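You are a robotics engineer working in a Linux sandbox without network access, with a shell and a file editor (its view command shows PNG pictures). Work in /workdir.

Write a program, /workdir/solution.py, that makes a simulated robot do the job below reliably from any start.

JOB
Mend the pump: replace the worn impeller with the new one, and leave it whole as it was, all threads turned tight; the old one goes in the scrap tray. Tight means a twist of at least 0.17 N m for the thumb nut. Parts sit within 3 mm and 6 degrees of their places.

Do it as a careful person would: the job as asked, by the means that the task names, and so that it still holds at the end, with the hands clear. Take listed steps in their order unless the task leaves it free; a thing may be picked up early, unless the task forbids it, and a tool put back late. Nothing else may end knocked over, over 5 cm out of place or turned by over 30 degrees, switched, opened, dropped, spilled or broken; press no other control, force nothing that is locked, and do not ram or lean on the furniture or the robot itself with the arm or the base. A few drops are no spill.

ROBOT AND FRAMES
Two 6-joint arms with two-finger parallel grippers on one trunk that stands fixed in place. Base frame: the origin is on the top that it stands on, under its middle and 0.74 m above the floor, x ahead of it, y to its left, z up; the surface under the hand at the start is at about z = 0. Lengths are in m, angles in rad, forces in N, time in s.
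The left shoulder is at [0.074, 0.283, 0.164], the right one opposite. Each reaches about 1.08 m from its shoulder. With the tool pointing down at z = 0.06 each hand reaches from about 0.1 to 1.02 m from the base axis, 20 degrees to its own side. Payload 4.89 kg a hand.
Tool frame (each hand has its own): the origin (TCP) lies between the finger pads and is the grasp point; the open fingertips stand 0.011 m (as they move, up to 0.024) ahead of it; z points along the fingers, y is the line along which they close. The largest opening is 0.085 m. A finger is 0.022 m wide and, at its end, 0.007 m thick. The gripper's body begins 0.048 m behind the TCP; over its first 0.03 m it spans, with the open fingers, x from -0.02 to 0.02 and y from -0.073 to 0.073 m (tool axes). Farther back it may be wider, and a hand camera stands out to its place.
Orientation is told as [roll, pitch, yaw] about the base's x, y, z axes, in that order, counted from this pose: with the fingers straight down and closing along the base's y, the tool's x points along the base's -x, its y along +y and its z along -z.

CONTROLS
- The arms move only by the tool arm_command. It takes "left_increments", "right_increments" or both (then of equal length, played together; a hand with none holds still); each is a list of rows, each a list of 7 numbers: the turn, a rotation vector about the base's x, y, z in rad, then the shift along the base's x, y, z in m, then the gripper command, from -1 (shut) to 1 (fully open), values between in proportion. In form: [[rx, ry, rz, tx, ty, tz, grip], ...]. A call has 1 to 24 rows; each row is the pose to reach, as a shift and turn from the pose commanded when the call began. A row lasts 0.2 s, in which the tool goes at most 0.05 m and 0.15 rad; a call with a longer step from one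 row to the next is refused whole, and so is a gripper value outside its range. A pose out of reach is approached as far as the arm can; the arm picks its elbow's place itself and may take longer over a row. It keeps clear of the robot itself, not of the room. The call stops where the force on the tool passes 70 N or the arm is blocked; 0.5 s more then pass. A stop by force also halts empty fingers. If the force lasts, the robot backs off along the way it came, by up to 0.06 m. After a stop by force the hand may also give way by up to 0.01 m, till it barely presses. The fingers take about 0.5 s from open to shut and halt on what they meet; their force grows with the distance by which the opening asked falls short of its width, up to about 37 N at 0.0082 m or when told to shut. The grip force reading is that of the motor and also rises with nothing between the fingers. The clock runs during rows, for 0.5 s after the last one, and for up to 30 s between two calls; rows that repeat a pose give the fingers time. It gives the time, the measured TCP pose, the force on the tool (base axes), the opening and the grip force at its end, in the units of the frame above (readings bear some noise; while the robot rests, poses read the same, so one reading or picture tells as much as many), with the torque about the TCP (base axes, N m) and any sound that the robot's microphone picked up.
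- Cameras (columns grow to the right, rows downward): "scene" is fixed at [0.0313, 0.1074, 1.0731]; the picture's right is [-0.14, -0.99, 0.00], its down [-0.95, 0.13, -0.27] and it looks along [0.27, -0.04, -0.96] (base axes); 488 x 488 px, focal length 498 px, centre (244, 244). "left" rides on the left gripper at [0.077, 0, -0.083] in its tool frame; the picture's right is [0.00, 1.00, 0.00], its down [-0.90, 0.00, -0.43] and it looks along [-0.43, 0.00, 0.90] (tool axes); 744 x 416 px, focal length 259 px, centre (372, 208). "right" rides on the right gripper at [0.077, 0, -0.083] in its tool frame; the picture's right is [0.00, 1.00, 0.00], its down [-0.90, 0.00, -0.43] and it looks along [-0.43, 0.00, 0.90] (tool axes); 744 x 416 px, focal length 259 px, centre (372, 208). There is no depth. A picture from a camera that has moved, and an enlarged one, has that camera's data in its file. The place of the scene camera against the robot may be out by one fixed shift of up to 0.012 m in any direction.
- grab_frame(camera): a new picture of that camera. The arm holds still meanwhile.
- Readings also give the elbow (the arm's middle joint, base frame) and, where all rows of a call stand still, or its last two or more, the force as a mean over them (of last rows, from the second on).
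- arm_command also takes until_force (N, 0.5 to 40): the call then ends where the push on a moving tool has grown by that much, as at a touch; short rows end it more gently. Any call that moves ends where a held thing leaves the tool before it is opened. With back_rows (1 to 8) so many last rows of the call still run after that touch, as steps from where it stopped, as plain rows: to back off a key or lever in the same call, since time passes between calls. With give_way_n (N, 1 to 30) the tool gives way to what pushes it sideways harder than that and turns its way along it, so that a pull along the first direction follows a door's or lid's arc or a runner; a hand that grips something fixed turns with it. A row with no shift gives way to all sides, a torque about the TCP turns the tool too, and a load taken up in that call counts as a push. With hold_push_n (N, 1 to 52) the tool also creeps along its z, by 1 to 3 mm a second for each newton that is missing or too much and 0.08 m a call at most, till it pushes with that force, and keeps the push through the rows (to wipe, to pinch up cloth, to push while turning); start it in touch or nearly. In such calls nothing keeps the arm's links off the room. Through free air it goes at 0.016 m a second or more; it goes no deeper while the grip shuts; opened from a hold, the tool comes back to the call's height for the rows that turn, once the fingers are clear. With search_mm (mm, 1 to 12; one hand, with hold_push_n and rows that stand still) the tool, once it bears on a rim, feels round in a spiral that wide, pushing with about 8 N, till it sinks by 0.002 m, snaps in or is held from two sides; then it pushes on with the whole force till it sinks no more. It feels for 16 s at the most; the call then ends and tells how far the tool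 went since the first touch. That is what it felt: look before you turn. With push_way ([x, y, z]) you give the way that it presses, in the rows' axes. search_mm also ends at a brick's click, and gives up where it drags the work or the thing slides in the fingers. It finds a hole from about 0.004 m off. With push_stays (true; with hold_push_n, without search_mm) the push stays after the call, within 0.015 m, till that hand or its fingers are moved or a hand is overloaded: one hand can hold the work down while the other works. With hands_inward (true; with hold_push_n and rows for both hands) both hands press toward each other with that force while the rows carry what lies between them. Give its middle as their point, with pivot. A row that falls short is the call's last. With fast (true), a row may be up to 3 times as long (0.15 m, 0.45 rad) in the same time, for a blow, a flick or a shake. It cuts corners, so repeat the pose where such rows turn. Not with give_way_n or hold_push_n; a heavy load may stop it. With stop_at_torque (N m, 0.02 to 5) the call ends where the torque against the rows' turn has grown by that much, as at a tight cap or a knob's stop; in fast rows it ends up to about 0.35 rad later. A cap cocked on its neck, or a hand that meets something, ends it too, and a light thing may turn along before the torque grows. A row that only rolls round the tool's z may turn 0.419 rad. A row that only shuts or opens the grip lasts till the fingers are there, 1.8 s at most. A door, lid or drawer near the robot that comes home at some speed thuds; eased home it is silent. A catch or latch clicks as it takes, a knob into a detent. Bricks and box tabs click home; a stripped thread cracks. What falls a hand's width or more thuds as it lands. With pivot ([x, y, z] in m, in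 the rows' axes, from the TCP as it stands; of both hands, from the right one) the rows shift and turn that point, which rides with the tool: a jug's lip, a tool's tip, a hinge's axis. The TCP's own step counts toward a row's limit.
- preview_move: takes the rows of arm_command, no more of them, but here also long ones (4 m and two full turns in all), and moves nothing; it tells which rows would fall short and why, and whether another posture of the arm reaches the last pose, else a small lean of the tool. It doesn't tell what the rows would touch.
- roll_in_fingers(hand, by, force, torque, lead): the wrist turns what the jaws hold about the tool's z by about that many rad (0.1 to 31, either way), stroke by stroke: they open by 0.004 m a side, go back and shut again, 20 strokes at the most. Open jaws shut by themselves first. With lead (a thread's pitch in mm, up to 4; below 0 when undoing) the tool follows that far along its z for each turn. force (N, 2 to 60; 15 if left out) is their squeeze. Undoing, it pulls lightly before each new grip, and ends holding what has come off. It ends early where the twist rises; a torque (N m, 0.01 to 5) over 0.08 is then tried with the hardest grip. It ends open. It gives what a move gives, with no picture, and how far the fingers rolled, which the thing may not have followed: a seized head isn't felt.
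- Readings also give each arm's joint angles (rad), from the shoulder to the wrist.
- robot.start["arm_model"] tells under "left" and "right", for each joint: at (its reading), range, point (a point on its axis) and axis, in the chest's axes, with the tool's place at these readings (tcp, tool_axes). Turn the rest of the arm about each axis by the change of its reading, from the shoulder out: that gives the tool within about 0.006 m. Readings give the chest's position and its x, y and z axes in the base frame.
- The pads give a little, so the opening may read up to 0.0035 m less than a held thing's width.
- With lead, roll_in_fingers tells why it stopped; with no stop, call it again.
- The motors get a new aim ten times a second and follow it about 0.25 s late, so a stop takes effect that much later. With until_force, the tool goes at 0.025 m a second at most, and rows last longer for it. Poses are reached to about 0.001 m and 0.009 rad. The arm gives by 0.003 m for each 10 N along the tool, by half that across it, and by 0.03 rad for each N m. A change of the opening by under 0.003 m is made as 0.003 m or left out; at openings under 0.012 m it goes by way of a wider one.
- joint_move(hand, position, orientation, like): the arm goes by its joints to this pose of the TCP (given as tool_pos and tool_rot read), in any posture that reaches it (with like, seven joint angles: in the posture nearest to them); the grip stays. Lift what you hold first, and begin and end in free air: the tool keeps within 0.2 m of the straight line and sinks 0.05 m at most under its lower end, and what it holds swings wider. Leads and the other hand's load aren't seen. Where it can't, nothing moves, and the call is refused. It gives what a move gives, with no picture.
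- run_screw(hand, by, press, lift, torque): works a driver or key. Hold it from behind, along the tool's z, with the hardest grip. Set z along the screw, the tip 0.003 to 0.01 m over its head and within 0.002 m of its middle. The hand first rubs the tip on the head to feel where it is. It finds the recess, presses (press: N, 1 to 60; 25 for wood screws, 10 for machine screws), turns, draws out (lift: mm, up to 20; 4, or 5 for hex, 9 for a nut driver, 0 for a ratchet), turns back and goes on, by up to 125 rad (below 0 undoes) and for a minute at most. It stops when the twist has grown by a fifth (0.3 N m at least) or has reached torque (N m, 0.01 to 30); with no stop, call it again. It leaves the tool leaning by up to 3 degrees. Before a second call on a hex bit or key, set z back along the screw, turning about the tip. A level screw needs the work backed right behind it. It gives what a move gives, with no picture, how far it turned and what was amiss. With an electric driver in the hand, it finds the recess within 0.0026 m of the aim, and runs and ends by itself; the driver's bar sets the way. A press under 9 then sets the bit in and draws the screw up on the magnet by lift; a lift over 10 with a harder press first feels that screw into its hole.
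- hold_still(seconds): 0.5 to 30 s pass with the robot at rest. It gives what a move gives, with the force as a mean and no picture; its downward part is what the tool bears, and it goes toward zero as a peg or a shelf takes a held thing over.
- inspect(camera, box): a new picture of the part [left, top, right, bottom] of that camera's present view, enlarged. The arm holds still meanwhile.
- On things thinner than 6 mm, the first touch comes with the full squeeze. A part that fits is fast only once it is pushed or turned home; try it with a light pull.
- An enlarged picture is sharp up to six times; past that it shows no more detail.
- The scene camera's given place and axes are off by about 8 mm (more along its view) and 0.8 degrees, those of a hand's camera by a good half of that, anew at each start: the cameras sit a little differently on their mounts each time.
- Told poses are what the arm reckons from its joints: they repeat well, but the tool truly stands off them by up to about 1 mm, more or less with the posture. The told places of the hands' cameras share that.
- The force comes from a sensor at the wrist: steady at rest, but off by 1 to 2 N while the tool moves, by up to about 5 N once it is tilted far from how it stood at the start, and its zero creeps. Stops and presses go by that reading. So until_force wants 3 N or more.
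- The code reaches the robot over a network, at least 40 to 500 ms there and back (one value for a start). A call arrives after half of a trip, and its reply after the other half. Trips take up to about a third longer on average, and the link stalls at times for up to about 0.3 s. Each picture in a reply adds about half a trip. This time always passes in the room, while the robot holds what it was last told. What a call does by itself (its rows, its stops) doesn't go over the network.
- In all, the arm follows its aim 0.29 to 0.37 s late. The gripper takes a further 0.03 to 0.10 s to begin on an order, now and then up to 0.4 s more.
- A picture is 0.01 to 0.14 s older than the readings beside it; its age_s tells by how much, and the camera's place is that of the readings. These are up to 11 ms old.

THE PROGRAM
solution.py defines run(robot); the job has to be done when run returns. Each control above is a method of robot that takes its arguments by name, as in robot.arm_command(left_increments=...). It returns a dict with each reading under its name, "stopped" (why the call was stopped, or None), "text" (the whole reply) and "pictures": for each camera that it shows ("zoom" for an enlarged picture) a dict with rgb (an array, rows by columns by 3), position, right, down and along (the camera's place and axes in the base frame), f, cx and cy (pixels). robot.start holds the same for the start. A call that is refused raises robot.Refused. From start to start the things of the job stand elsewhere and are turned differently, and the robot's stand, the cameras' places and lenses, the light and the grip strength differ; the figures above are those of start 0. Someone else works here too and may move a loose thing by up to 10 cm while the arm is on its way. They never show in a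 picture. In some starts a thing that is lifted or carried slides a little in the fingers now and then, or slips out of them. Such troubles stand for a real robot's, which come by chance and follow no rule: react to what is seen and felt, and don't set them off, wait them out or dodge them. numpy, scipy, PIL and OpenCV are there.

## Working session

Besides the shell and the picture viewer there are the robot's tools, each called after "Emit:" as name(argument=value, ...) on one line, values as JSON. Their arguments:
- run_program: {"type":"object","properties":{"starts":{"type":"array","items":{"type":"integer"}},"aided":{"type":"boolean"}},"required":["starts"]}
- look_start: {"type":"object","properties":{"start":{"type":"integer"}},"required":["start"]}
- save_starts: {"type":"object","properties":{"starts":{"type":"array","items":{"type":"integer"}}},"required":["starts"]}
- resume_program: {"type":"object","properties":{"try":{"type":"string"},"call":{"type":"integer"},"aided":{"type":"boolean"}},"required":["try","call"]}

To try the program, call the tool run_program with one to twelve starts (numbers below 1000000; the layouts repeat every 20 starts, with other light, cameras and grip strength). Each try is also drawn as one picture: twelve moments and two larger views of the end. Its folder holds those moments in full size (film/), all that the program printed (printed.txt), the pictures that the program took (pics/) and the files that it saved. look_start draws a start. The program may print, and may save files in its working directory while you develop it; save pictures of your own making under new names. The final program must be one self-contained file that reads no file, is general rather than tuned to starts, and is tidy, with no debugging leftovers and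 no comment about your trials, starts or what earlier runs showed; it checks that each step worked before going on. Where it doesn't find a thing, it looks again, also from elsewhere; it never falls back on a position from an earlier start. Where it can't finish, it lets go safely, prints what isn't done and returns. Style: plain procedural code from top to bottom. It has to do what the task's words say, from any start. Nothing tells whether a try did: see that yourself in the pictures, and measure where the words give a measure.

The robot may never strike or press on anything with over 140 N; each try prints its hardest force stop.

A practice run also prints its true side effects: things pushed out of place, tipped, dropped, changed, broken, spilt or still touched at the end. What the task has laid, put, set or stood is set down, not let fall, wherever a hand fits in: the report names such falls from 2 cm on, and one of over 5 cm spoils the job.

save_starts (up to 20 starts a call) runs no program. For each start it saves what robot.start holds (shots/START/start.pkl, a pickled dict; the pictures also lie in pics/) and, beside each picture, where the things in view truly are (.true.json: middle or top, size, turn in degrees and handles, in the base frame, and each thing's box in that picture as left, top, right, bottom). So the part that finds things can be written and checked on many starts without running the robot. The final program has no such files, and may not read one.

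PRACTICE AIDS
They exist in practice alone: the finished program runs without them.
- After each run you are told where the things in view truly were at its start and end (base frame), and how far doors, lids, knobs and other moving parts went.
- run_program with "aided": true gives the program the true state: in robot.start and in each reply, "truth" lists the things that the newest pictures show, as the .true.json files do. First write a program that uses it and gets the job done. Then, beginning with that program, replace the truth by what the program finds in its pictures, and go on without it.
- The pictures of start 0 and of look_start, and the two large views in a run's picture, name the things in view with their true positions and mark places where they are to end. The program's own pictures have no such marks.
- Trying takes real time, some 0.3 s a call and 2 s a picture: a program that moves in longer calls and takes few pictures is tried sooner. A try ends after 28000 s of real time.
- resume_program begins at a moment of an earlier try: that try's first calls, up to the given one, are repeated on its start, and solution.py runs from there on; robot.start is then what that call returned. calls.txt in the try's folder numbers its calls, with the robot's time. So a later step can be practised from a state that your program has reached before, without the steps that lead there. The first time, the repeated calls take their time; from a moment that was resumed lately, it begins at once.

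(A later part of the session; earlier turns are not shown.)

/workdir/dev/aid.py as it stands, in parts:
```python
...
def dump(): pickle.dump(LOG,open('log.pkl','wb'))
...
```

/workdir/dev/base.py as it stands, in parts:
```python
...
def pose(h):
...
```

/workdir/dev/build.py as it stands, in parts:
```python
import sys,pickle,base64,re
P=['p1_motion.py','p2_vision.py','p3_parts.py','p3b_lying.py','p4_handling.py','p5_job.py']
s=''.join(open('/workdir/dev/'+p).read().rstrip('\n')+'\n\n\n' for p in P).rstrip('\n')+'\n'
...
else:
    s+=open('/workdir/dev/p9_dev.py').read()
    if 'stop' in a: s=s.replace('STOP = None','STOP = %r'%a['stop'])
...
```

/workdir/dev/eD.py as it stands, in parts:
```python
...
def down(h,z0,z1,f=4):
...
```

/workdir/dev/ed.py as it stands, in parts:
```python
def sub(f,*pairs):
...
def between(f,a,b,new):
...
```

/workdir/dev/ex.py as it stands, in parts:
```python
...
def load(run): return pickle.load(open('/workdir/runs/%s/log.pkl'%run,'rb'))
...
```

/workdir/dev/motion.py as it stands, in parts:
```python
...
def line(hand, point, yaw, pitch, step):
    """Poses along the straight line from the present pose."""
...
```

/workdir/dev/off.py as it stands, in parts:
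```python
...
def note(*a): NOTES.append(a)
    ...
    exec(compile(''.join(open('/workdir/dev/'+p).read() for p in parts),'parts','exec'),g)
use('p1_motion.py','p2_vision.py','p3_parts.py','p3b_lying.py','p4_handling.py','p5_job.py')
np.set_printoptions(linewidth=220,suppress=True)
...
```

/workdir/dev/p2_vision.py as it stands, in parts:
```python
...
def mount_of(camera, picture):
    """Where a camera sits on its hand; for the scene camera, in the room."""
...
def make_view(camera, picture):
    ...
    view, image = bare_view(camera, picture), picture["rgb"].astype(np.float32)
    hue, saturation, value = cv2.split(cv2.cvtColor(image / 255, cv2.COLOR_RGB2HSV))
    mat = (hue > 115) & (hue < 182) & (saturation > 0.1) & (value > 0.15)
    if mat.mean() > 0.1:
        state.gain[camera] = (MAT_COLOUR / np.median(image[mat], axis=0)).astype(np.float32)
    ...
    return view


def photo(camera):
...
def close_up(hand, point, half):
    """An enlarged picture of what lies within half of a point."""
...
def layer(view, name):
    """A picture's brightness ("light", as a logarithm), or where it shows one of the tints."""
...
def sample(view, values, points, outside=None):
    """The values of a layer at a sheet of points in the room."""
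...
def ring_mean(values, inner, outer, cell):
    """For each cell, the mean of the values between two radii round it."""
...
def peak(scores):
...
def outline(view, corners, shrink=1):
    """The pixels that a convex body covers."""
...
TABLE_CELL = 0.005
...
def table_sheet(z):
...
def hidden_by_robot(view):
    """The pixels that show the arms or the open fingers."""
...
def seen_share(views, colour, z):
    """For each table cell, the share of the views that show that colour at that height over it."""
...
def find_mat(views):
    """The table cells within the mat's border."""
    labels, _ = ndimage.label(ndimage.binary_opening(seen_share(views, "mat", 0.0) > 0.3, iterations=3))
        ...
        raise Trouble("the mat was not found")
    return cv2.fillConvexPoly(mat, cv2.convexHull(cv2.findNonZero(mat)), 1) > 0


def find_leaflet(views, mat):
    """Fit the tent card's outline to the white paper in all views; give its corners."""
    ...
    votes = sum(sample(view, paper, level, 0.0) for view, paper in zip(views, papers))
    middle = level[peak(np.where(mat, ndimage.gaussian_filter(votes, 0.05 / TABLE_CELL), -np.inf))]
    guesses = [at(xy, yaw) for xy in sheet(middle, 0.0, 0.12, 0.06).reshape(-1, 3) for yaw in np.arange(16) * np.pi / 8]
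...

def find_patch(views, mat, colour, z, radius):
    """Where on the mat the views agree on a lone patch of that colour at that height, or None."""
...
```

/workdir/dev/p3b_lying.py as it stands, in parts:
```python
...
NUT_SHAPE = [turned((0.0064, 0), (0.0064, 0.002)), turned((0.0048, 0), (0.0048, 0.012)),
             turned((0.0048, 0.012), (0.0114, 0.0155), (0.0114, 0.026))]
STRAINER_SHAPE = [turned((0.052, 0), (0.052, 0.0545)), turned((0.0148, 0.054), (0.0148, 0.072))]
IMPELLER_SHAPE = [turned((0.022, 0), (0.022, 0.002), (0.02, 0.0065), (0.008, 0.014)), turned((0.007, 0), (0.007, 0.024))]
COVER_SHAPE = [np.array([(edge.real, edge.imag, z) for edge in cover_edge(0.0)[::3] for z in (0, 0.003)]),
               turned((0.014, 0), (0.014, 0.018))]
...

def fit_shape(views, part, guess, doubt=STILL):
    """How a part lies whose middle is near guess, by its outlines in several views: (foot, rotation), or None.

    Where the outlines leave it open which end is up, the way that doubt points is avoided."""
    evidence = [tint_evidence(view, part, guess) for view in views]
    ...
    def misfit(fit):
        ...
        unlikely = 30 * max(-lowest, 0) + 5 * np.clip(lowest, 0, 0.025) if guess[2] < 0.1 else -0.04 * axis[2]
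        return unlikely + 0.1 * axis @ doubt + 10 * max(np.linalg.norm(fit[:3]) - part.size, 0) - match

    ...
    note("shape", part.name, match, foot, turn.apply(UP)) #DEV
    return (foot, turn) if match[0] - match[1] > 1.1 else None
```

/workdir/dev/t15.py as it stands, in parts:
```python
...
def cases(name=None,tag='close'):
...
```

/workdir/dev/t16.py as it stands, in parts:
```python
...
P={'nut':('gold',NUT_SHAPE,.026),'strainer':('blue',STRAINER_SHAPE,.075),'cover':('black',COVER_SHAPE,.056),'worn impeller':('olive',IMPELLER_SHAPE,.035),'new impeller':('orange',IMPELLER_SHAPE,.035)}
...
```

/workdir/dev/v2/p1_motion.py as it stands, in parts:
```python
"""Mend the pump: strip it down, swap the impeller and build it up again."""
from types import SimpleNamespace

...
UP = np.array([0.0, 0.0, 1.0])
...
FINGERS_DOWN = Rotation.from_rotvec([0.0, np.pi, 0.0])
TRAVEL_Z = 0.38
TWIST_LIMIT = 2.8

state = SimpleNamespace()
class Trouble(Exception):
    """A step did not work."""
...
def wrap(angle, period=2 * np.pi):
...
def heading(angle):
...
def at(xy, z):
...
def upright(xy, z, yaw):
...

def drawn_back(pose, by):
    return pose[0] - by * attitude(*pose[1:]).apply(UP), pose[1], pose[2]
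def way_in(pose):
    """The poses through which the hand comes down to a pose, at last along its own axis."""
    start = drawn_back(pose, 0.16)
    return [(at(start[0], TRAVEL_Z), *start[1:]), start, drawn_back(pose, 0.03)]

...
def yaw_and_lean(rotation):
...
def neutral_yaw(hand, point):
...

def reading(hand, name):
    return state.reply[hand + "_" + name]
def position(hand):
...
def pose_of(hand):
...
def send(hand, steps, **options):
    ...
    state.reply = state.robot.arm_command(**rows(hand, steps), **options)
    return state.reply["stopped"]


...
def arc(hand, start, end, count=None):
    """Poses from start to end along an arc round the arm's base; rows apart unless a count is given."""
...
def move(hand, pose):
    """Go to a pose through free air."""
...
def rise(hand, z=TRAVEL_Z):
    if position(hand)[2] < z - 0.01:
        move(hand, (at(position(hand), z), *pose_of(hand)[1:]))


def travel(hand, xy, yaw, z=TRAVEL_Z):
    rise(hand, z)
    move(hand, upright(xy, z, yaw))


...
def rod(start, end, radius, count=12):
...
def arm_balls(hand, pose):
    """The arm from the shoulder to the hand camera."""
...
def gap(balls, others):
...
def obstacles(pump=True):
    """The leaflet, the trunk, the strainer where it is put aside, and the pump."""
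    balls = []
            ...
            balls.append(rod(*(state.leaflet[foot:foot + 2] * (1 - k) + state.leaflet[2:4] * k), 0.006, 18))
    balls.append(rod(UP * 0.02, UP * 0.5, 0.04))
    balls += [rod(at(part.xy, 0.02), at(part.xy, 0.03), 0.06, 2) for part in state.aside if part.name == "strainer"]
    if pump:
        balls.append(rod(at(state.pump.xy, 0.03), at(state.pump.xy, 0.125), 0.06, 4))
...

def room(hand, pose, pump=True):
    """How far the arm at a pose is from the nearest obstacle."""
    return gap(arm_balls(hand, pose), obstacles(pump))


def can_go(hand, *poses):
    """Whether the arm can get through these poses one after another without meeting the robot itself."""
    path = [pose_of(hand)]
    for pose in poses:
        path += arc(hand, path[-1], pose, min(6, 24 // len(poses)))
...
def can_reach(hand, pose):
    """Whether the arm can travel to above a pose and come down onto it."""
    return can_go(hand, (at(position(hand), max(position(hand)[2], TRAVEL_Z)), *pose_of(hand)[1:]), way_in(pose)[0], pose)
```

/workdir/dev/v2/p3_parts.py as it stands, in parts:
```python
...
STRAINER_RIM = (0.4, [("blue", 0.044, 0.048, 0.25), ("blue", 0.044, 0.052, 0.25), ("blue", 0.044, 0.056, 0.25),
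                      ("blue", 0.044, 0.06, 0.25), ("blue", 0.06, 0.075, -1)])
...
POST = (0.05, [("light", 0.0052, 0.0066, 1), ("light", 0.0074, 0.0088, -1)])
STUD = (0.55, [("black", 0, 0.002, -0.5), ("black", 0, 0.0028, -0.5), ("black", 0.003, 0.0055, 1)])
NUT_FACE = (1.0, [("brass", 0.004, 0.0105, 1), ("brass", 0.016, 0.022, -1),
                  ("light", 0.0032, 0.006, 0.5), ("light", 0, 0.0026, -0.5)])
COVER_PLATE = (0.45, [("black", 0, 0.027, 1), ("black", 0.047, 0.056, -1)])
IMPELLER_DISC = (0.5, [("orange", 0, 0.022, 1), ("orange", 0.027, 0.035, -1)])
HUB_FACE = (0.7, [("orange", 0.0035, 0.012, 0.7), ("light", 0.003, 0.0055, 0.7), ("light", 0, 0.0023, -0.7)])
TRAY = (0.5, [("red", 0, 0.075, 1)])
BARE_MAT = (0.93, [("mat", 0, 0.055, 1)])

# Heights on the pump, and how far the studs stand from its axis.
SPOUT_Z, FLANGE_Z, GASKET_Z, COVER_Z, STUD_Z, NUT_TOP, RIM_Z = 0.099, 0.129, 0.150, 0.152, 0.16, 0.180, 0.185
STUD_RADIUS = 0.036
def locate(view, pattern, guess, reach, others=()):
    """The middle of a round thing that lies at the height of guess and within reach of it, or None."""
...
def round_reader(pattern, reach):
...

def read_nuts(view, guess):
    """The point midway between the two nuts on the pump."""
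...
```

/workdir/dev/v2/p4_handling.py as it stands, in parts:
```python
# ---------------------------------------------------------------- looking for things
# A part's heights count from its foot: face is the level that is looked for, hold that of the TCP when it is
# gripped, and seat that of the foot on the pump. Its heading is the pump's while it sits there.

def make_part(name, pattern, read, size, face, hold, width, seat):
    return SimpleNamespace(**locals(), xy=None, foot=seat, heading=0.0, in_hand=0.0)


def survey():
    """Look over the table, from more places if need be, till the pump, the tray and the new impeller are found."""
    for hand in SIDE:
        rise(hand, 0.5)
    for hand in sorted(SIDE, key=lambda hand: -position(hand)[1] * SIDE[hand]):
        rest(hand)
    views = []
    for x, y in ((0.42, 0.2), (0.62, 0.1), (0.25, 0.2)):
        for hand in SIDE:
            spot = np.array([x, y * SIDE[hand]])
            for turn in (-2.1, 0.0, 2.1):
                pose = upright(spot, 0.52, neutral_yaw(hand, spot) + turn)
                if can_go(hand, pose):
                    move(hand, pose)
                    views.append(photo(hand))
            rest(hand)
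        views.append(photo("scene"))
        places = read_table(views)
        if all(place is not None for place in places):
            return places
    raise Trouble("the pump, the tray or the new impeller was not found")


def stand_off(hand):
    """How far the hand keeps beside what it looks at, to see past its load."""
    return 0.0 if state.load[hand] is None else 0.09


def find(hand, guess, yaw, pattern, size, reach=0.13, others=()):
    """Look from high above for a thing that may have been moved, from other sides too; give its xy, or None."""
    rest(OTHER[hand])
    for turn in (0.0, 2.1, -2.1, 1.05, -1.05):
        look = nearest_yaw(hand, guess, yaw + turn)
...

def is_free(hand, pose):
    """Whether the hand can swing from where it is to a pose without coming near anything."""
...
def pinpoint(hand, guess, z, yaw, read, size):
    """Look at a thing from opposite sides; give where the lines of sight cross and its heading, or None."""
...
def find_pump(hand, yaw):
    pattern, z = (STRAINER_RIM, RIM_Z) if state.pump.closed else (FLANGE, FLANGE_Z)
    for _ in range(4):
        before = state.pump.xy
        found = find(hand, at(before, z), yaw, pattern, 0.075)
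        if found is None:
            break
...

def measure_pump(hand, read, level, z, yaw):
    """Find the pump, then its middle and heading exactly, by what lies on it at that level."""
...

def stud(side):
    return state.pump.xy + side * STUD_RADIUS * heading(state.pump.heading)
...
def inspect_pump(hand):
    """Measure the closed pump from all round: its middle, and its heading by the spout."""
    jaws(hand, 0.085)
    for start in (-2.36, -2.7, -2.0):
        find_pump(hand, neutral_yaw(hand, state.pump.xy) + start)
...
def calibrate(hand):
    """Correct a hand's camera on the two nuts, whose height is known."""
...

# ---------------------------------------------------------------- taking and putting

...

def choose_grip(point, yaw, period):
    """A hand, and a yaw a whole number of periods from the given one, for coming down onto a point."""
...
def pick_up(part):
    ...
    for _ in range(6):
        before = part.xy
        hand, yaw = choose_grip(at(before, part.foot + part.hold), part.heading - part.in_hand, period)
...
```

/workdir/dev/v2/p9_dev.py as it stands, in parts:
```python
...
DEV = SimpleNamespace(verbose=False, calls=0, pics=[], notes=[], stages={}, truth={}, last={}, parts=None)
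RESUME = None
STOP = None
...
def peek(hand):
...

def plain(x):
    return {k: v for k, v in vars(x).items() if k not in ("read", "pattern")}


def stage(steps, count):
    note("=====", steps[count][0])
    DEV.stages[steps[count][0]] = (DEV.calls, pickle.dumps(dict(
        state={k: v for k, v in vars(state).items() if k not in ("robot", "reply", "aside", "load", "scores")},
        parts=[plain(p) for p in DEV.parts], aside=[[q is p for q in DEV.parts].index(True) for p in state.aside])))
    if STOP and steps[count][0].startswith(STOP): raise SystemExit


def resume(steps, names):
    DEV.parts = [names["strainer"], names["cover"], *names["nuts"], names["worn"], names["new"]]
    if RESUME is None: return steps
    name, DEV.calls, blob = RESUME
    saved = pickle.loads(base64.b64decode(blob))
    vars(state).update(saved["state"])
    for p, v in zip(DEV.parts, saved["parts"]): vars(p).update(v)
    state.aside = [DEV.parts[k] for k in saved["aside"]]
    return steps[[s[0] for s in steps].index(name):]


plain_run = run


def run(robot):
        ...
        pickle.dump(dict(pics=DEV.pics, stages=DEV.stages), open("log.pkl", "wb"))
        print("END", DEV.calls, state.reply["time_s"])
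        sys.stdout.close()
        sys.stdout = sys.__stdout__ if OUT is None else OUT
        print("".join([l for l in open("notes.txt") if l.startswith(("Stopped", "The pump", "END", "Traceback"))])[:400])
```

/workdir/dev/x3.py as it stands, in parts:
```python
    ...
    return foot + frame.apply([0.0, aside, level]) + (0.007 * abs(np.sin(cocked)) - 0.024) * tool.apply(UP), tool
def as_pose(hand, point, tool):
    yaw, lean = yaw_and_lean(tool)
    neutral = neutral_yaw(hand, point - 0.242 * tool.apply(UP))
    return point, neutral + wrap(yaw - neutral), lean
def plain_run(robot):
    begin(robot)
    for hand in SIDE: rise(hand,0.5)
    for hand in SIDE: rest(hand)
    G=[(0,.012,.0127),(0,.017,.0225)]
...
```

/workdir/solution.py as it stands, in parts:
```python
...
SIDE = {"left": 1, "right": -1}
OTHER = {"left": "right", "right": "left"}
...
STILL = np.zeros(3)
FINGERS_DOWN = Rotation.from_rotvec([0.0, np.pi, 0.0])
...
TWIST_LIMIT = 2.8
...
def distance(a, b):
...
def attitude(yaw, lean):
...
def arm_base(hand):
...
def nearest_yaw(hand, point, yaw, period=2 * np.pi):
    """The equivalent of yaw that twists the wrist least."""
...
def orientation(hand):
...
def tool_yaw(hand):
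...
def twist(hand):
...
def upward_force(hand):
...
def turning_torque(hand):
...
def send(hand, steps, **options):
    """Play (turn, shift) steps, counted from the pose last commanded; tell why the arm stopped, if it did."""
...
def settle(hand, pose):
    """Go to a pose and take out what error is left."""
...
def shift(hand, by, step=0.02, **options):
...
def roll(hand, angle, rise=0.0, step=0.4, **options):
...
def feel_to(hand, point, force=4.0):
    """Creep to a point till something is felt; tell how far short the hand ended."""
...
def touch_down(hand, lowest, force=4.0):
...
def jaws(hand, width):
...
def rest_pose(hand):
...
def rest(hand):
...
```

```bash
cd /workdir/dev; python3 - <<'E'
from ed import *
sub('p1_motion.py','from types import SimpleNamespace','from itertools import product\nfrom types import SimpleNamespace',
'TRAVEL_Z = 0.38\n','FINGER_LENGTH = 0.024\nOPEN = 0.085\nTRAVEL_Z = 0.38\nCARRY_Z = 0.2\n',
'''def drawn_back(pose, by):''','''def raised(pose, z):
    return at(pose[0], z), pose[1], pose[2]


def drawn_back(pose, by):''',
'return [(at(start[0], TRAVEL_Z), *start[1:]), start,','return [raised(start, TRAVEL_Z), start,',
'''def reading(hand, name):''','''def as_pose(hand, point, tool):
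    """The pose that gives the tool this rotation and twists the wrist least."""
    yaw, lean = yaw_and_lean(tool)
    neutral = neutral_yaw(hand, point - 0.242 * tool.apply(UP))
    return point, neutral + wrap(yaw - neutral), lean


def reading(hand, name):''',
'''    return state.reply["stopped"]
''','''    stopped = state.reply["stopped"]
    for holder, part in state.load.items():
        if part and (holder == hand and "left the tool" in str(stopped) or reading(holder, "opening") < part.gripped / 2 - 0.001):
            state.load[holder], part.place, part.xy = None, "astray", position(holder)[:2]
            raise Trouble("the %s slipped out of the fingers" % part.name)
    return stopped
''',
'''        move(hand, (at(position(hand), z), *pose_of(hand)[1:]))


def travel(hand, xy, yaw, z=TRAVEL_Z):
    rise(hand, z)
    move(hand, upright(xy, z, yaw))
''','''        move(hand, raised(pose_of(hand), z))


def travel(hand, pose):
    """Go to above a pose. A load is carried just over the pump's height where that way is free."""
    z = TRAVEL_Z
    if state.load[hand]:
        low = CARRY_Z + state.load[hand].hold
        start, end = raised(pose_of(hand), max(low, position(hand)[2])), raised(pose, low)
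        if min(room(hand, way, pump=False) for way in arc(hand, start, end, 12)) > 0.01 and can_go(hand, start, end):
            z = low
    rise(hand, z)
    move(hand, raised(pose, z))
''',
'''    balls.append(rod(UP * 0.02, UP * 0.5, 0.04))
    balls += [rod(at(part.xy, 0.02), at(part.xy, 0.03), 0.06, 2) for part in state.aside if part.name == "strainer"]
''','''    balls.append(rod(UP * 0.02, UP * 0.6, 0.015, 30))
    if state.strainer.place == "aside":
        balls.append(rod(at(state.strainer.xy, 0.02), at(state.strainer.xy, 0.03), 0.06, 2))
''','the leaflet, the trunk,' if False else '"""The leaflet, the trunk, the strainer','"""The leaflet, the robot\'s post, the strainer',
'''    """How far the arm at a pose is from the nearest obstacle."""
    return gap(arm_balls(hand, pose), obstacles(pump))''','''    """How far the arm at a pose, with its load, is from the nearest obstacle."""
    balls, part = arm_balls(hand, pose), state.load[hand]
    if part:
        balls = np.vstack([balls, [*drawn_back(pose, part.half - part.hold)[0], 0.8 * part.size]])
    return gap(balls, obstacles(pump)) if not part else min(gap(balls, obstacles(False)), gap(balls[:-1], obstacles(pump)))''',
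'return can_go(hand, (at(position(hand), max(position(hand)[2], TRAVEL_Z)), *pose_of(hand)[1:]), way_in(pose)[0], pose)',
'return can_go(hand, raised(pose_of(hand), max(position(hand)[2], TRAVEL_Z)), way_in(pose)[0], pose)')
between('p1_motion.py','def room(','def can_go','''def room(hand, pose, pump=True):
    """How far the arm at a pose is from the nearest obstacle. Its load counts too, but may come to the pump."""
    space, part = gap(arm_balls(hand, pose), obstacles(pump)), state.load[hand]
    if part:
        space = min(space, gap(np.array([[*drawn_back(pose, part.half - part.hold)[0], 0.8 * part.size]]), obstacles(False)))
    return space


''')
sub('p2_vision.py','''    hue, saturation, value = cv2.split(cv2.cvtColor(image / 255, cv2.COLOR_RGB2HSV))
    mat = (hue > 115) & (hue < 182) & (saturation > 0.1) & (value > 0.15)
''','''    hue, saturation, value = cv2.split(cv2.cvtColor(image * state.gain[camera] / 255, cv2.COLOR_RGB2HSV))
    mat = (hue > 115) & (hue < 182) & (saturation > 0.12) & (value > 0.15)
''')
between('p2_vision.py','def find_patch',None,'''def patch_scores(views, colour, z, radius):
    """For each table cell, how well the views agree on a lone patch of that colour at that height over it."""
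    votes = seen_share(views, colour, z)
    scores = ring_mean(votes, 0, radius, TABLE_CELL) - 2 * ring_mean(votes, 1.6 * radius, 2.4 * radius, TABLE_CELL)
    return scores * ndimage.binary_erosion(state.mat, iterations=4)


def find_patch(views, colour, z, radius):
    scores = patch_scores(views, colour, z, radius)
    return table_sheet(z)[peak(scores)][:2] if scores.max() > 0.15 else None


def hide_leaflet(views):
    for view in views:
        view.hidden = hidden_by_robot(view) | (outline(view, state.leaflet) > 0)


def read_table(views):
    """Find the leaflet and the bare mat; give where the pump, the tray and the new impeller are."""
    for view in views:
        view.hidden = hidden_by_robot(view)
    state.mat = find_mat(views)
    state.leaflet = find_leaflet(views)
    state.bare = state.mat & ndimage.binary_closing(seen_share(views, "mat", 0.0) > 0.5)
    pump = find_patch(views, "blue", 0.188, 0.05)
    hide_leaflet(views)
    return pump, find_patch(views, "red", 0.01, 0.06), find_patch(views, "orange", 0.018, 0.02)
''')
sub('p2_vision.py','def find_leaflet(views, mat):','def find_leaflet(views):','peak(np.where(mat, ','peak(np.where(state.mat, ')
sub('p3_parts.py','''STUD = (0.55, [("black", 0, 0.002, -0.5), ("black", 0, 0.0028, -0.5), ("black", 0.003, 0.0055, 1)])''',
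'''STUD = (0.25, [("light", 0, 0.0015, 0.6), ("light", 0, 0.0025, 0.4), ("light", 0.0033, 0.006, -1)])''',
'''TRAY = (0.5, [("red", 0, 0.075, 1)])
''','''TRAY = (0.5, [("red", 0, 0.075, 1)])
IN_TRAY = (1.1, [("olive", 0, 0.018, 1), ("red", 0.027, 0.04, 1)])
''','0.150, 0.152, 0.16, 0.180','0.150, 0.152, 0.166, 0.180',
'''def read_nuts(view, guess):''','''def read_strainer(view, guess):
    """The strainer's top, and the heading of one of its 24 spokes."""
    middle = locate(view, STRAINER_RIM, guess, 0.02)
    if middle is None:
        return None
    angles = np.linspace(0, 2 * np.pi, 720, endpoint=False)
    points = middle + np.linspace(0.036, 0.042, 6)[:, None, None] * np.c_[heading(angles).T, 0 * angles]
    return middle, np.angle(sample(view, layer(view, "blue"), points).mean(axis=0) @ np.exp(24j * angles)) / 24


def read_nuts(view, guess):''')
sub('p3b_lying.py','''    return (foot, turn) if match[0] - match[1] > 1.1 else None
''','''    return (foot, turn) if match[0] - match[1] > 1.1 else None


def likeliest_place(views, part, ruled_out):
    """Where, on the table or on the pump, the views best agree on a part's tint; None where they don't."""
    places = []
    for floor in (0.002, GASKET_Z):
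        cells = table_sheet(floor + part.half)
        from_pump = np.linalg.norm(cells[..., :2] - state.pump.xy, axis=2)
        scores = patch_scores(views, part.tint, floor + part.half, 0.55 * part.size)
        scores *= from_pump < 0.035 + part.size if floor == GASKET_Z else from_pump > 0.04 + part.size / 2
        for other in ruled_out:
            scores *= np.linalg.norm(cells - other, axis=2) > 0.8 * part.size
        places.append((scores.max(), cells[peak(scores)]))
    score, place = max(places, key=lambda place: place[0])
    note("likely", part.name, score, place) #DEV
    return place if score > 0.08 else None
''')
E
cat > t18.py <<'E'
from t16 import *
for k,D in sorted(cases(None,'over').items(),key=lambda x:x[0][1]):
    t,sh,size=P[k[1]]; part=SimpleNamespace(name=k[1],tint=t,shape=sh,size=size,half=np.vstack(sh)[:,2].max()/2)
    st=pickle.loads(list(pickle.load(open('/workdir/runs/%s/log.pkl'%k[0],'rb'))['stages'].values())[1][1])['state']
    state.pump=st['pump']; state.leaflet=st['leaflet']
    V=[vw(d) for d in D]; hide_leaflet(V)
    state.mat=cv2.fillConvexPoly(st['bare'].astype(np.uint8),cv2.convexHull(cv2.findNonZero(st['bare'].astype(np.uint8))),1)>0
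    nm={"nut": "thumb nut", "cover": "pump cover", "strainer": "pump strainer"}.get(k[1],k[1])
    T=list({tuple(x['centre']) for d in D for x in tr(d,nm)})
    ro=[];out=[]
    for i in range(4):
        p=likeliest_place(V,part,ro)
        if p is None: break
        ro.append(p); e=min([np.linalg.norm(p-t) for t in T]+[9])
        out.append("%.2f%s"%(NOTES[-1][2],"*%d"%(e*1000) if e<0.035 else "(%.2f %.2f %.2f)"%tuple(p)))
    print(k[0][9:],k[1],len(V),np.array(T).round(2).tolist()[:1],' '.join(out))
E
python3 t18.py
```

```text
0 cover 4 [] 0.53(0.41 -0.28 0.01) 0.34(0.09 -0.40 0.01) 0.33(0.01 0.41 0.01) 0.32(0.27 0.10 0.16)
10 cover 1 [[0.43, 0.5, 0.01]] 0.22(0.11 -0.06 0.01) 0.19(0.35 0.40 0.01) 0.16(0.01 -0.07 0.01) 0.10(0.34 0.28 0.01)
11 cover 4 [[0.34, -0.06, 0.01]] 0.34*14 0.30(-0.04 -0.23 0.01) 0.29(0.02 -0.01 0.01) 0.28(-0.06 0.01 0.01)
13 cover 4 [[0.41, -0.17, 0.01]] 0.44(0.09 -0.40 0.01) 0.36*8 0.32(0.20 0.21 0.01) 0.26(0.39 0.36 0.01)
4 cover 4 [] 0.69(0.21 -0.12 0.01) 0.21(-0.05 -0.01 0.01) 0.21(0.22 0.30 0.01) 0.17(0.08 -0.38 0.01)
5 cover 4 [[0.34, 0.03, 0.16]] 0.27*10 0.25(0.38 0.25 0.01) 0.24(-0.05 -0.01 0.01) 0.23(0.10 0.42 0.01)
9 cover 4 [[0.81, -0.04, 0.01]] 0.63*3 0.20(0.63 -0.28 0.01) 0.14(0.61 -0.49 0.01) 0.13(0.47 -0.48 0.01)
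0 new impeller 4 [] 0.84(0.44 0.08 0.01)
11 new impeller 4 [[1.17, 0.38, -0.72]] 
13 new impeller 2 [[0.3, -0.16, 0.01]] 0.55*4
9 new impeller 4 [[0.75, -0.24, 0.01]] 0.82*3
0 nut 4 [[0.33, 0.14, 0.01]] 0.70*10 0.45*2 0.26(0.14 0.42 0.01) 0.23(0.27 -0.46 0.01)
0 nut 4 [[0.5, -0.21, 0.01]] 0.69*4 0.64*2 0.31(0.14 0.42 0.01) 0.31(0.07 0.71 0.01)
10 nut 4 [[0.43, -0.06, 0.01]] 0.69*4 0.51*5 0.26(0.08 -0.27 0.01) 0.25(0.10 -0.21 0.01)
10 nut 4 [[0.43, -0.06, 0.01]] 0.69*4 0.57*9 0.27(0.10 -0.21 0.01) 0.25(0.08 -0.27 0.01)
11 nut 4 [[0.31, -0.19, 0.01]] 0.72*6 0.69*8 0.30(0.38 0.06 0.01) 0.25(-0.34 -0.53 0.01)
11 nut 3 [[0.31, -0.19, 0.01]] 0.62*6 0.58*9 0.28(-0.02 0.42 0.01) 0.28(0.16 -0.15 0.01)
13 nut 4 [[0.09, -0.02, 0.01]] 0.70*9 0.65*5 0.28(0.07 -0.25 0.01) 0.25(0.52 0.66 0.01)
13 nut 4 [[0.09, -0.02, 0.01]] 0.62*5 0.54*3 0.31(0.32 0.24 0.01) 0.27(0.07 -0.23 0.01)
4 nut 4 [[0.31, 0.01, 0.01]] 0.70*7 0.58*2 0.40(0.09 -0.27 0.01) 0.33(0.11 -0.23 0.01)
4 nut 3 [[0.31, 0.01, 0.01]] 0.62*9 0.34*2 0.27(0.18 0.14 0.01) 0.27(0.10 -0.22 0.01)
5 nut 3 [[0.33, 0.06, 0.17]] 0.63*11 0.40(0.23 0.18 0.01) 0.36(0.07 -0.23 0.01) 0.35(0.12 -0.24 0.01)
9 nut 4 [[0.67, -0.08, 0.17]] 0.74*8 0.35*2 0.30(0.62 -0.33 0.01) 0.23(0.49 -0.72 0.01)
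9 nut 4 [[0.7, -0.18, 0.01]] 0.69*2 0.32*9 0.24(0.78 0.21 0.01) 0.23(0.49 -0.72 0.01)
0 strainer 4 [[0.31, -0.09, 0.04]] 0.85*6 0.47(-0.08 0.65 0.04)
10 strainer 4 [[0.44, 0.06, 0.06]] 0.85*24 0.33(-0.05 0.53 0.04)
11 strainer 4 [[0.35, 0.13, 0.04]] 0.80*11
13 strainer 4 [[0.43, 0.21, 0.04]] 0.85*6 0.12(0.03 -0.37 0.04) 0.12(-0.06 0.56 0.04)
16 strainer 4 [[0.32, 0.02, 0.17]] 0.78*24 0.55(0.01 0.60 0.04) 0.34(0.16 -0.34 0.04) 0.27(0.20 -0.39 0.04)
19 strainer 3 [[0.28, 0.02, 0.14]] 0.81(0.27 0.01 0.19) 0.50(0.01 0.62 0.04) 0.32(0.16 -0.32 0.04) 0.19(0.20 -0.36 0.04)
2 strainer 4 [[0.91, -0.32, 0.04]] 0.46(-0.05 0.56 0.04)
4 strainer 4 [[0.13, -0.02, 0.04]] 0.69*18 0.62(0.20 -0.01 0.19) 0.30(-0.07 0.63 0.04) 0.10(0.17 -0.02 0.04)
5 strainer 4 [[0.19, 0.03, 0.04]] 0.83*6 0.42(0.14 0.36 0.04) 0.20(0.20 0.43 0.04) 0.13(0.23 0.01 0.19)
6 strainer 4 [[0.28, 0.02, 0.13]] 0.86(0.28 0.01 0.19) 0.53(0.01 0.64 0.04) 0.32(0.13 -0.33 0.04) 0.10(0.20 -0.41 0.04)
8 strainer 4 [[0.37, 0.29, 0.04]] 0.72*8 0.17(0.38 0.23 0.04) 0.15(0.39 0.35 0.04)
9 strainer 4 [[0.5, -0.0, 0.04]] 0.79*3
0 worn impeller 4 [] 0.81(0.20 0.05 0.16) 0.39(0.49 -0.21 0.01) 0.37(0.33 0.14 0.01) 0.34(-0.02 0.49 0.01)
10 worn impeller 1 [[0.08, 0.3, 0.01]] 0.23(0.42 -0.06 0.01) 0.19(0.26 -0.49 0.01) 0.16(0.47 0.34 0.01) 0.14(0.32 0.26 0.01)
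11 worn impeller 4 [[0.18, -0.08, 0.15]] 0.78*13 0.31(0.31 -0.19 0.01) 0.27(-0.02 0.43 0.01) 0.25(-0.01 -0.23 0.01)
13 worn impeller 4 [[0.24, 0.0, 0.15]] 0.80*13 0.38(0.33 -0.10 0.01) 0.38(0.09 -0.02 0.01) 0.24(0.16 0.19 0.01)
4 worn impeller 4 [] 0.81(0.19 0.07 0.16) 0.31(0.31 0.01 0.01) 0.25(0.18 0.28 0.01) 0.22(0.37 0.23 0.01)
9 worn impeller 4 [[0.64, -0.06, 0.15]] 0.73*13 0.38(0.71 -0.18 0.01) 0.31(0.89 -0.35 0.01) 0.25(0.64 -0.72 0.01)
```

```bash
cd /workdir/dev; python3 - <<'E'
from ed import *
sub('p2_vision.py','''    """The table cells within the mat's border."""''','''    """The table cells within the mat's border, but for those under the robot's feet."""''',
'''    return cv2.fillConvexPoly(mat, cv2.convexHull(cv2.findNonZero(mat)), 1) > 0
''','''    feet = cdist(table_sheet(0.0)[..., :2].reshape(-1, 2), [*map(arm_base, SIDE), (-0.02, 0.0)]) < [0.08, 0.08, 0.05]
    return (cv2.fillConvexPoly(mat, cv2.convexHull(cv2.findNonZero(mat)), 1) > 0) & ~feet.any(axis=1).reshape(mat.shape)
''')
between('p4_handling.py','# ---------------------------------------------------------------- looking for things','def is_free','''# ---------------------------------------------------------------- looking for things

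STATIONS = [(hand, np.array([x, y * SIDE[hand]])) for x, y in ((0.42, 0.2), (0.62, 0.1), (0.25, 0.2)) for hand in SIDE]


def hands_by_reach(xy):
    return sorted(SIDE, key=lambda hand: abs(distance(xy, arm_base(hand)) - 0.5))


def look_round(hand, spot, z):
    """Wide pictures to three sides from above a spot."""
    rest(OTHER[hand])
    rise(hand, z)
    views = []
    for turn in (-2.1, 0.0, 2.1):
        pose = upright(spot, z, neutral_yaw(hand, spot) + turn)
        if can_go(hand, pose):
            move(hand, pose)
            views.append(photo(hand))
    return views


def survey():
    """Look over the table, from more places if need be, till the pump, the tray and the new impeller are found."""
    for hand in SIDE:
        rise(hand, 0.5)
    for hand in sorted(SIDE, key=lambda hand: -position(hand)[1] * SIDE[hand]):
        rest(hand)
    views = []
    for pair in range(0, len(STATIONS), 2):
        for hand, spot in STATIONS[pair:pair + 2]:
            views += look_round(hand, spot, 0.52)
        rest(hand)
        views.append(photo("scene"))
        places = read_table(views)
        if all(place is not None for place in places):
            return places
    raise Trouble("the pump, the tray or the new impeller was not found")


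def stand_off(hand):
    """How far the hand keeps beside what it looks at, to see past its load."""
    return 0.09 if state.load[hand] else 0.0


def find(hand, guess, yaw, pattern, size, others=(), z=TRAVEL_Z):
    """Look from above for a thing that may have been moved, from other sides too; give its xy, or None."""
    rest(OTHER[hand])
    for turn in (0.0, 2.1, -2.1, 1.05, -1.05):
        look = nearest_yaw(hand, guess, yaw + turn)
        pose = upright(guess[:2] + stand_off(hand) * heading(look), TRAVEL_Z if turn else z, look)
        if can_reach(hand, pose):
            travel(hand, pose)
            rise(hand, pose[0][2])
            for reach in (0.02, 0.13):
                middle = locate(close_up(hand, guess, size + reach), pattern, guess, reach, others)
                if middle is not None and np.abs(middle - guess).max() < reach - 0.002:
                    return middle[:2]
    return None


''')
between('p4_handling.py','def measure_pump','def stud(','''def measure_pump(hand, read, level, yaw):
    """Measure the pump's middle and heading exactly, by what lies on it at that level."""
    load = state.load[hand]
    for attempt in range(3):
        if load and not attempt:
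            rest(OTHER[hand])
            travel(hand, upright(state.pump.xy + 0.8 * stand_off(hand) * heading(yaw), 0.0, yaw))
        else:
            find_pump(hand, yaw)
        found = pinpoint(hand, at(state.pump.xy, level), CARRY_Z + (load.hold if load else 0.025), yaw, read, 0.052)
        if found is not None and abs(found[0][2] - level) < 0.003:
            state.pump.xy = found[0][:2]
            state.pump.heading += wrap(found[1] - state.pump.heading, np.pi)
            note("pump", state.pump.xy, np.degrees(state.pump.heading)) #DEV
            return
    raise Trouble("the pump could not be measured")


''')
sub('p4_handling.py','(STRAINER_RIM, RIM_Z) if state.pump.closed else','(STRAINER_RIM, RIM_Z) if state.strainer.place == "pump" else',
'''        found = find(hand, at(before, z), yaw, pattern, 0.075)
''','''        found = find(hand, at(before, z), yaw, pattern, 0.075)
''','''    """Measure the closed pump from all round: its middle, and its heading by the spout."""
    jaws(hand, 0.085)''','''    """Measure the closed pump from all round: its middle, and its heading by the spout."""
    jaws(hand, OPEN)''','''    jaws(hand, 0.085)
    for turn in (0.0, 0.3, -0.3):''','''    jaws(hand, OPEN)
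    for turn in (0.0, 0.3, -0.3):''')
between('p4_handling.py','# ---------------------------------------------------------------- taking and putting',None,'''def examine(part, guess):
    """Look at a place from four sides; give how the part lies there, or None."""
    for hand, height in product(hands_by_reach(guess), (0.09, 0.16, 0.25)):
        z = max(guess[2] + height, 0.24 if distance(guess, state.pump.xy) < 0.22 else 0.0)
        yaws = neutral_yaw(hand, guess) + np.linspace(-2.36, 2.36, 4)
        poses = [upright(guess[:2] - (0.01 + 0.55 * (z - guess[2])) * heading(yaw), z, yaw) for yaw in yaws]
        poses = [pose for pose in poses if room(hand, pose) > 0.01]
        if len(poses) < 3:
            continue
        rest(OTHER[hand])
        jaws(hand, OPEN)
        rise(hand)
        views = []
        for pose in poses:
            if not (views and is_free(hand, pose)):
                if not can_reach(hand, pose):
                    continue
                travel(hand, pose)
            move(hand, pose)
            views.append(close_up(hand, guess, part.size + 0.025))
        if len(views) >= 2:
            return fit_shape(views, part, guess)
    return None


def search(part):
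    """Look for a part from above where it was last, then from elsewhere; give how it lies."""
    ruled_out = [at(other.xy, other.foot + other.half) for other in state.parts
                 if other.tint == part.tint and other.place != "astray"]
    views = []
    for hand, spot in [(hands_by_reach(part.xy)[0], part.xy)] + STATIONS:
        jaws(hand, OPEN)
        views += look_round(hand, spot, 0.45)
        hide_leaflet(views)
        for _ in range(2 if len(views) > 1 else 0):
            guess = likeliest_place(views, part, ruled_out)
            if guess is None:
                break
            lie = examine(part, guess)
            if lie is not None:
                return lie
            ruled_out.append(guess)
    raise Trouble("the %s was not found" % part.name)


# ---------------------------------------------------------------- taking and putting

def grasp(part, foot, turn, by_handle, yaw, cocked):
    """The TCP and rotation of a tool on a part's handle or underside, turned by yaw and cocked about its jaws' line."""
    aside, level = (0.0, part.hold - FINGER_LENGTH) if by_handle else part.underside[:2]
    frame = turn * Rotation.from_rotvec(UP * yaw)
    tool = frame * Rotation.from_rotvec([0.0, np.pi * by_handle + cocked, 0.0])
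    past = 0.007 * abs(np.sin(cocked))
    level += (1 if by_handle else -1) * (0.011 * abs(np.sin(cocked)) + past * np.cos(cocked))
    return foot + frame.apply([0.0, aside, level]) + (past - FINGER_LENGTH) * tool.apply(UP), tool


def standing_pose(hand, part, foot, yaw):
    """The pose in which a hand stands its load upright."""
    return as_pose(hand, *grasp(part, foot, Rotation.identity(), True, yaw, part.cocked))


def holds(hand, width):
    return abs(reading(hand, "opening") - width) < 0.003


def grip(hand, width, pose):
    """Come in along the tool's axis and shut the jaws; tell whether they hold something of that width."""
    jaws(hand, width + 0.013)
    settle(hand, drawn_back(pose, 0.03))
    if feel_to(hand, pose[0]) > 0.003:
        return False
    settle(hand, pose)
    jaws(hand, 0.0)
    note("grip", position(hand), reading(hand, "opening")) #DEV
    return holds(hand, width)


def load_with(hand, part):
    state.load[hand], part.place, part.gripped = part, "hand", reading(hand, "opening")


def lift(hand, part, cocked=0.0, square=True):
    """Draw a gripped part up gently; tell whether it came."""
    load_with(hand, part)
    part.in_hand, part.cocked, part.square = part.heading - tool_yaw(hand), cocked, square
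    return feel_to(hand, position(hand) + 0.025 * UP, 10) < 0.004


def let_go(hand, place="astray"):
    """Open the jaws a little and draw back; a load is left in that place."""
    part, state.load[hand] = state.load[hand], None
    if part:
        part.place, part.heading = place, tool_yaw(hand) + part.in_hand
        part.xy = drawn_back(pose_of(hand), -FINGER_LENGTH)[0][:2]
    if state.grip[hand] == -1:
        jaws(hand, reading(hand, "opening") + 0.013)
    shift(hand, -0.045 * orientation(hand).apply(UP))


def choose_grip(point, yaw, period):
    """A hand, and a yaw a whole number of periods from the given one, for coming down onto a point; or None."""
    for margin, hand in product((0.025, 0.005), hands_by_reach(point)):
        neutral = neutral_yaw(hand, point)
        turns = wrap(yaw + np.arange(0, 2 * np.pi - 0.01, period) - neutral)
        for turn in sorted(turns[np.abs(turns) <= TWIST_LIMIT], key=lambda turn: abs(abs(turn) - np.pi / 2)):
            pose = upright(point, point[2], neutral + turn)
            if room(hand, pose) > margin:
                rest(OTHER[hand])
                if can_reach(hand, pose):
                    return hand, pose[1]
    return None


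def pick_up(part):
    """Take a part from where it was put aside; give the hand that holds it, or None."""
    others = [other.xy for other in state.parts if other.place == "aside" and other is not part]
    choice = choose_grip(at(part.xy, part.hold), part.heading - part.in_hand, part.period)
    if choice is not None:
        hand, yaw = choice
        jaws(hand, OPEN)
        before, face = part.xy, at(part.xy, part.face)
        found = find(hand, at(before, min(part.face, part.size)), yaw, part.pattern, part.size, others)
        near = found is not None and distance(before, found) < 0.02
        sighting = pinpoint(hand, at(found, part.face), part.hold + 0.045, yaw, part.read, part.size) if near else None
        if sighting is not None and abs(sighting[0][2] - part.face) < 0.003:
            if part.symmetry:
                turned_by = wrap(sighting[1] - part.heading, part.symmetry)
                part.heading, yaw = part.heading + turned_by, nearest_yaw(hand, before, yaw + turned_by)
            if grip(hand, part.width, upright(sighting[0], part.hold, yaw)) and lift(hand, part):
                return hand
            let_go(hand)
    part.place = "astray"
    return None


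def free_spots(hand, part):
    """Places on the bare mat where a part can stand and be taken again, the best first."""
    spots = table_sheet(0.0)[::4, ::4, :2].reshape(-1, 2)
    from_pump, reach, from_other_arm, from_post = cdist([state.pump.xy, arm_base(hand), arm_base(OTHER[hand]), (0, 0)], spots)
    spare = [ndimage.distance_transform_edt(state.bare)[::4, ::4].ravel() * TABLE_CELL - 0.058,
             from_pump - 0.17, reach - 0.27, 0.8 - reach, from_other_arm - 0.27, from_post - 0.16]
    for other in [other for other in state.parts if other.place == "aside"] + [state.tray]:
        spare.append(np.linalg.norm(spots - other.xy, axis=1) - (0.17 if "strainer" in (part.name, other.name) else 0.09))
    spare = np.min(spare, axis=0)
    cost = from_pump + 0.5 * np.abs(reach - 0.45) - 6 * np.minimum(spare, 0.035)
    return spots[spare > 0][np.argsort(cost[spare > 0])]


def set_down(hand, pose, place):
    """Lower the load till it touches what lies under it at about that pose, and let it go."""
    travel(hand, pose)
    move(hand, raised(pose, pose[0][2] + 0.024))
    if feel_to(hand, pose[0] - 0.012 * UP) < 0.002:
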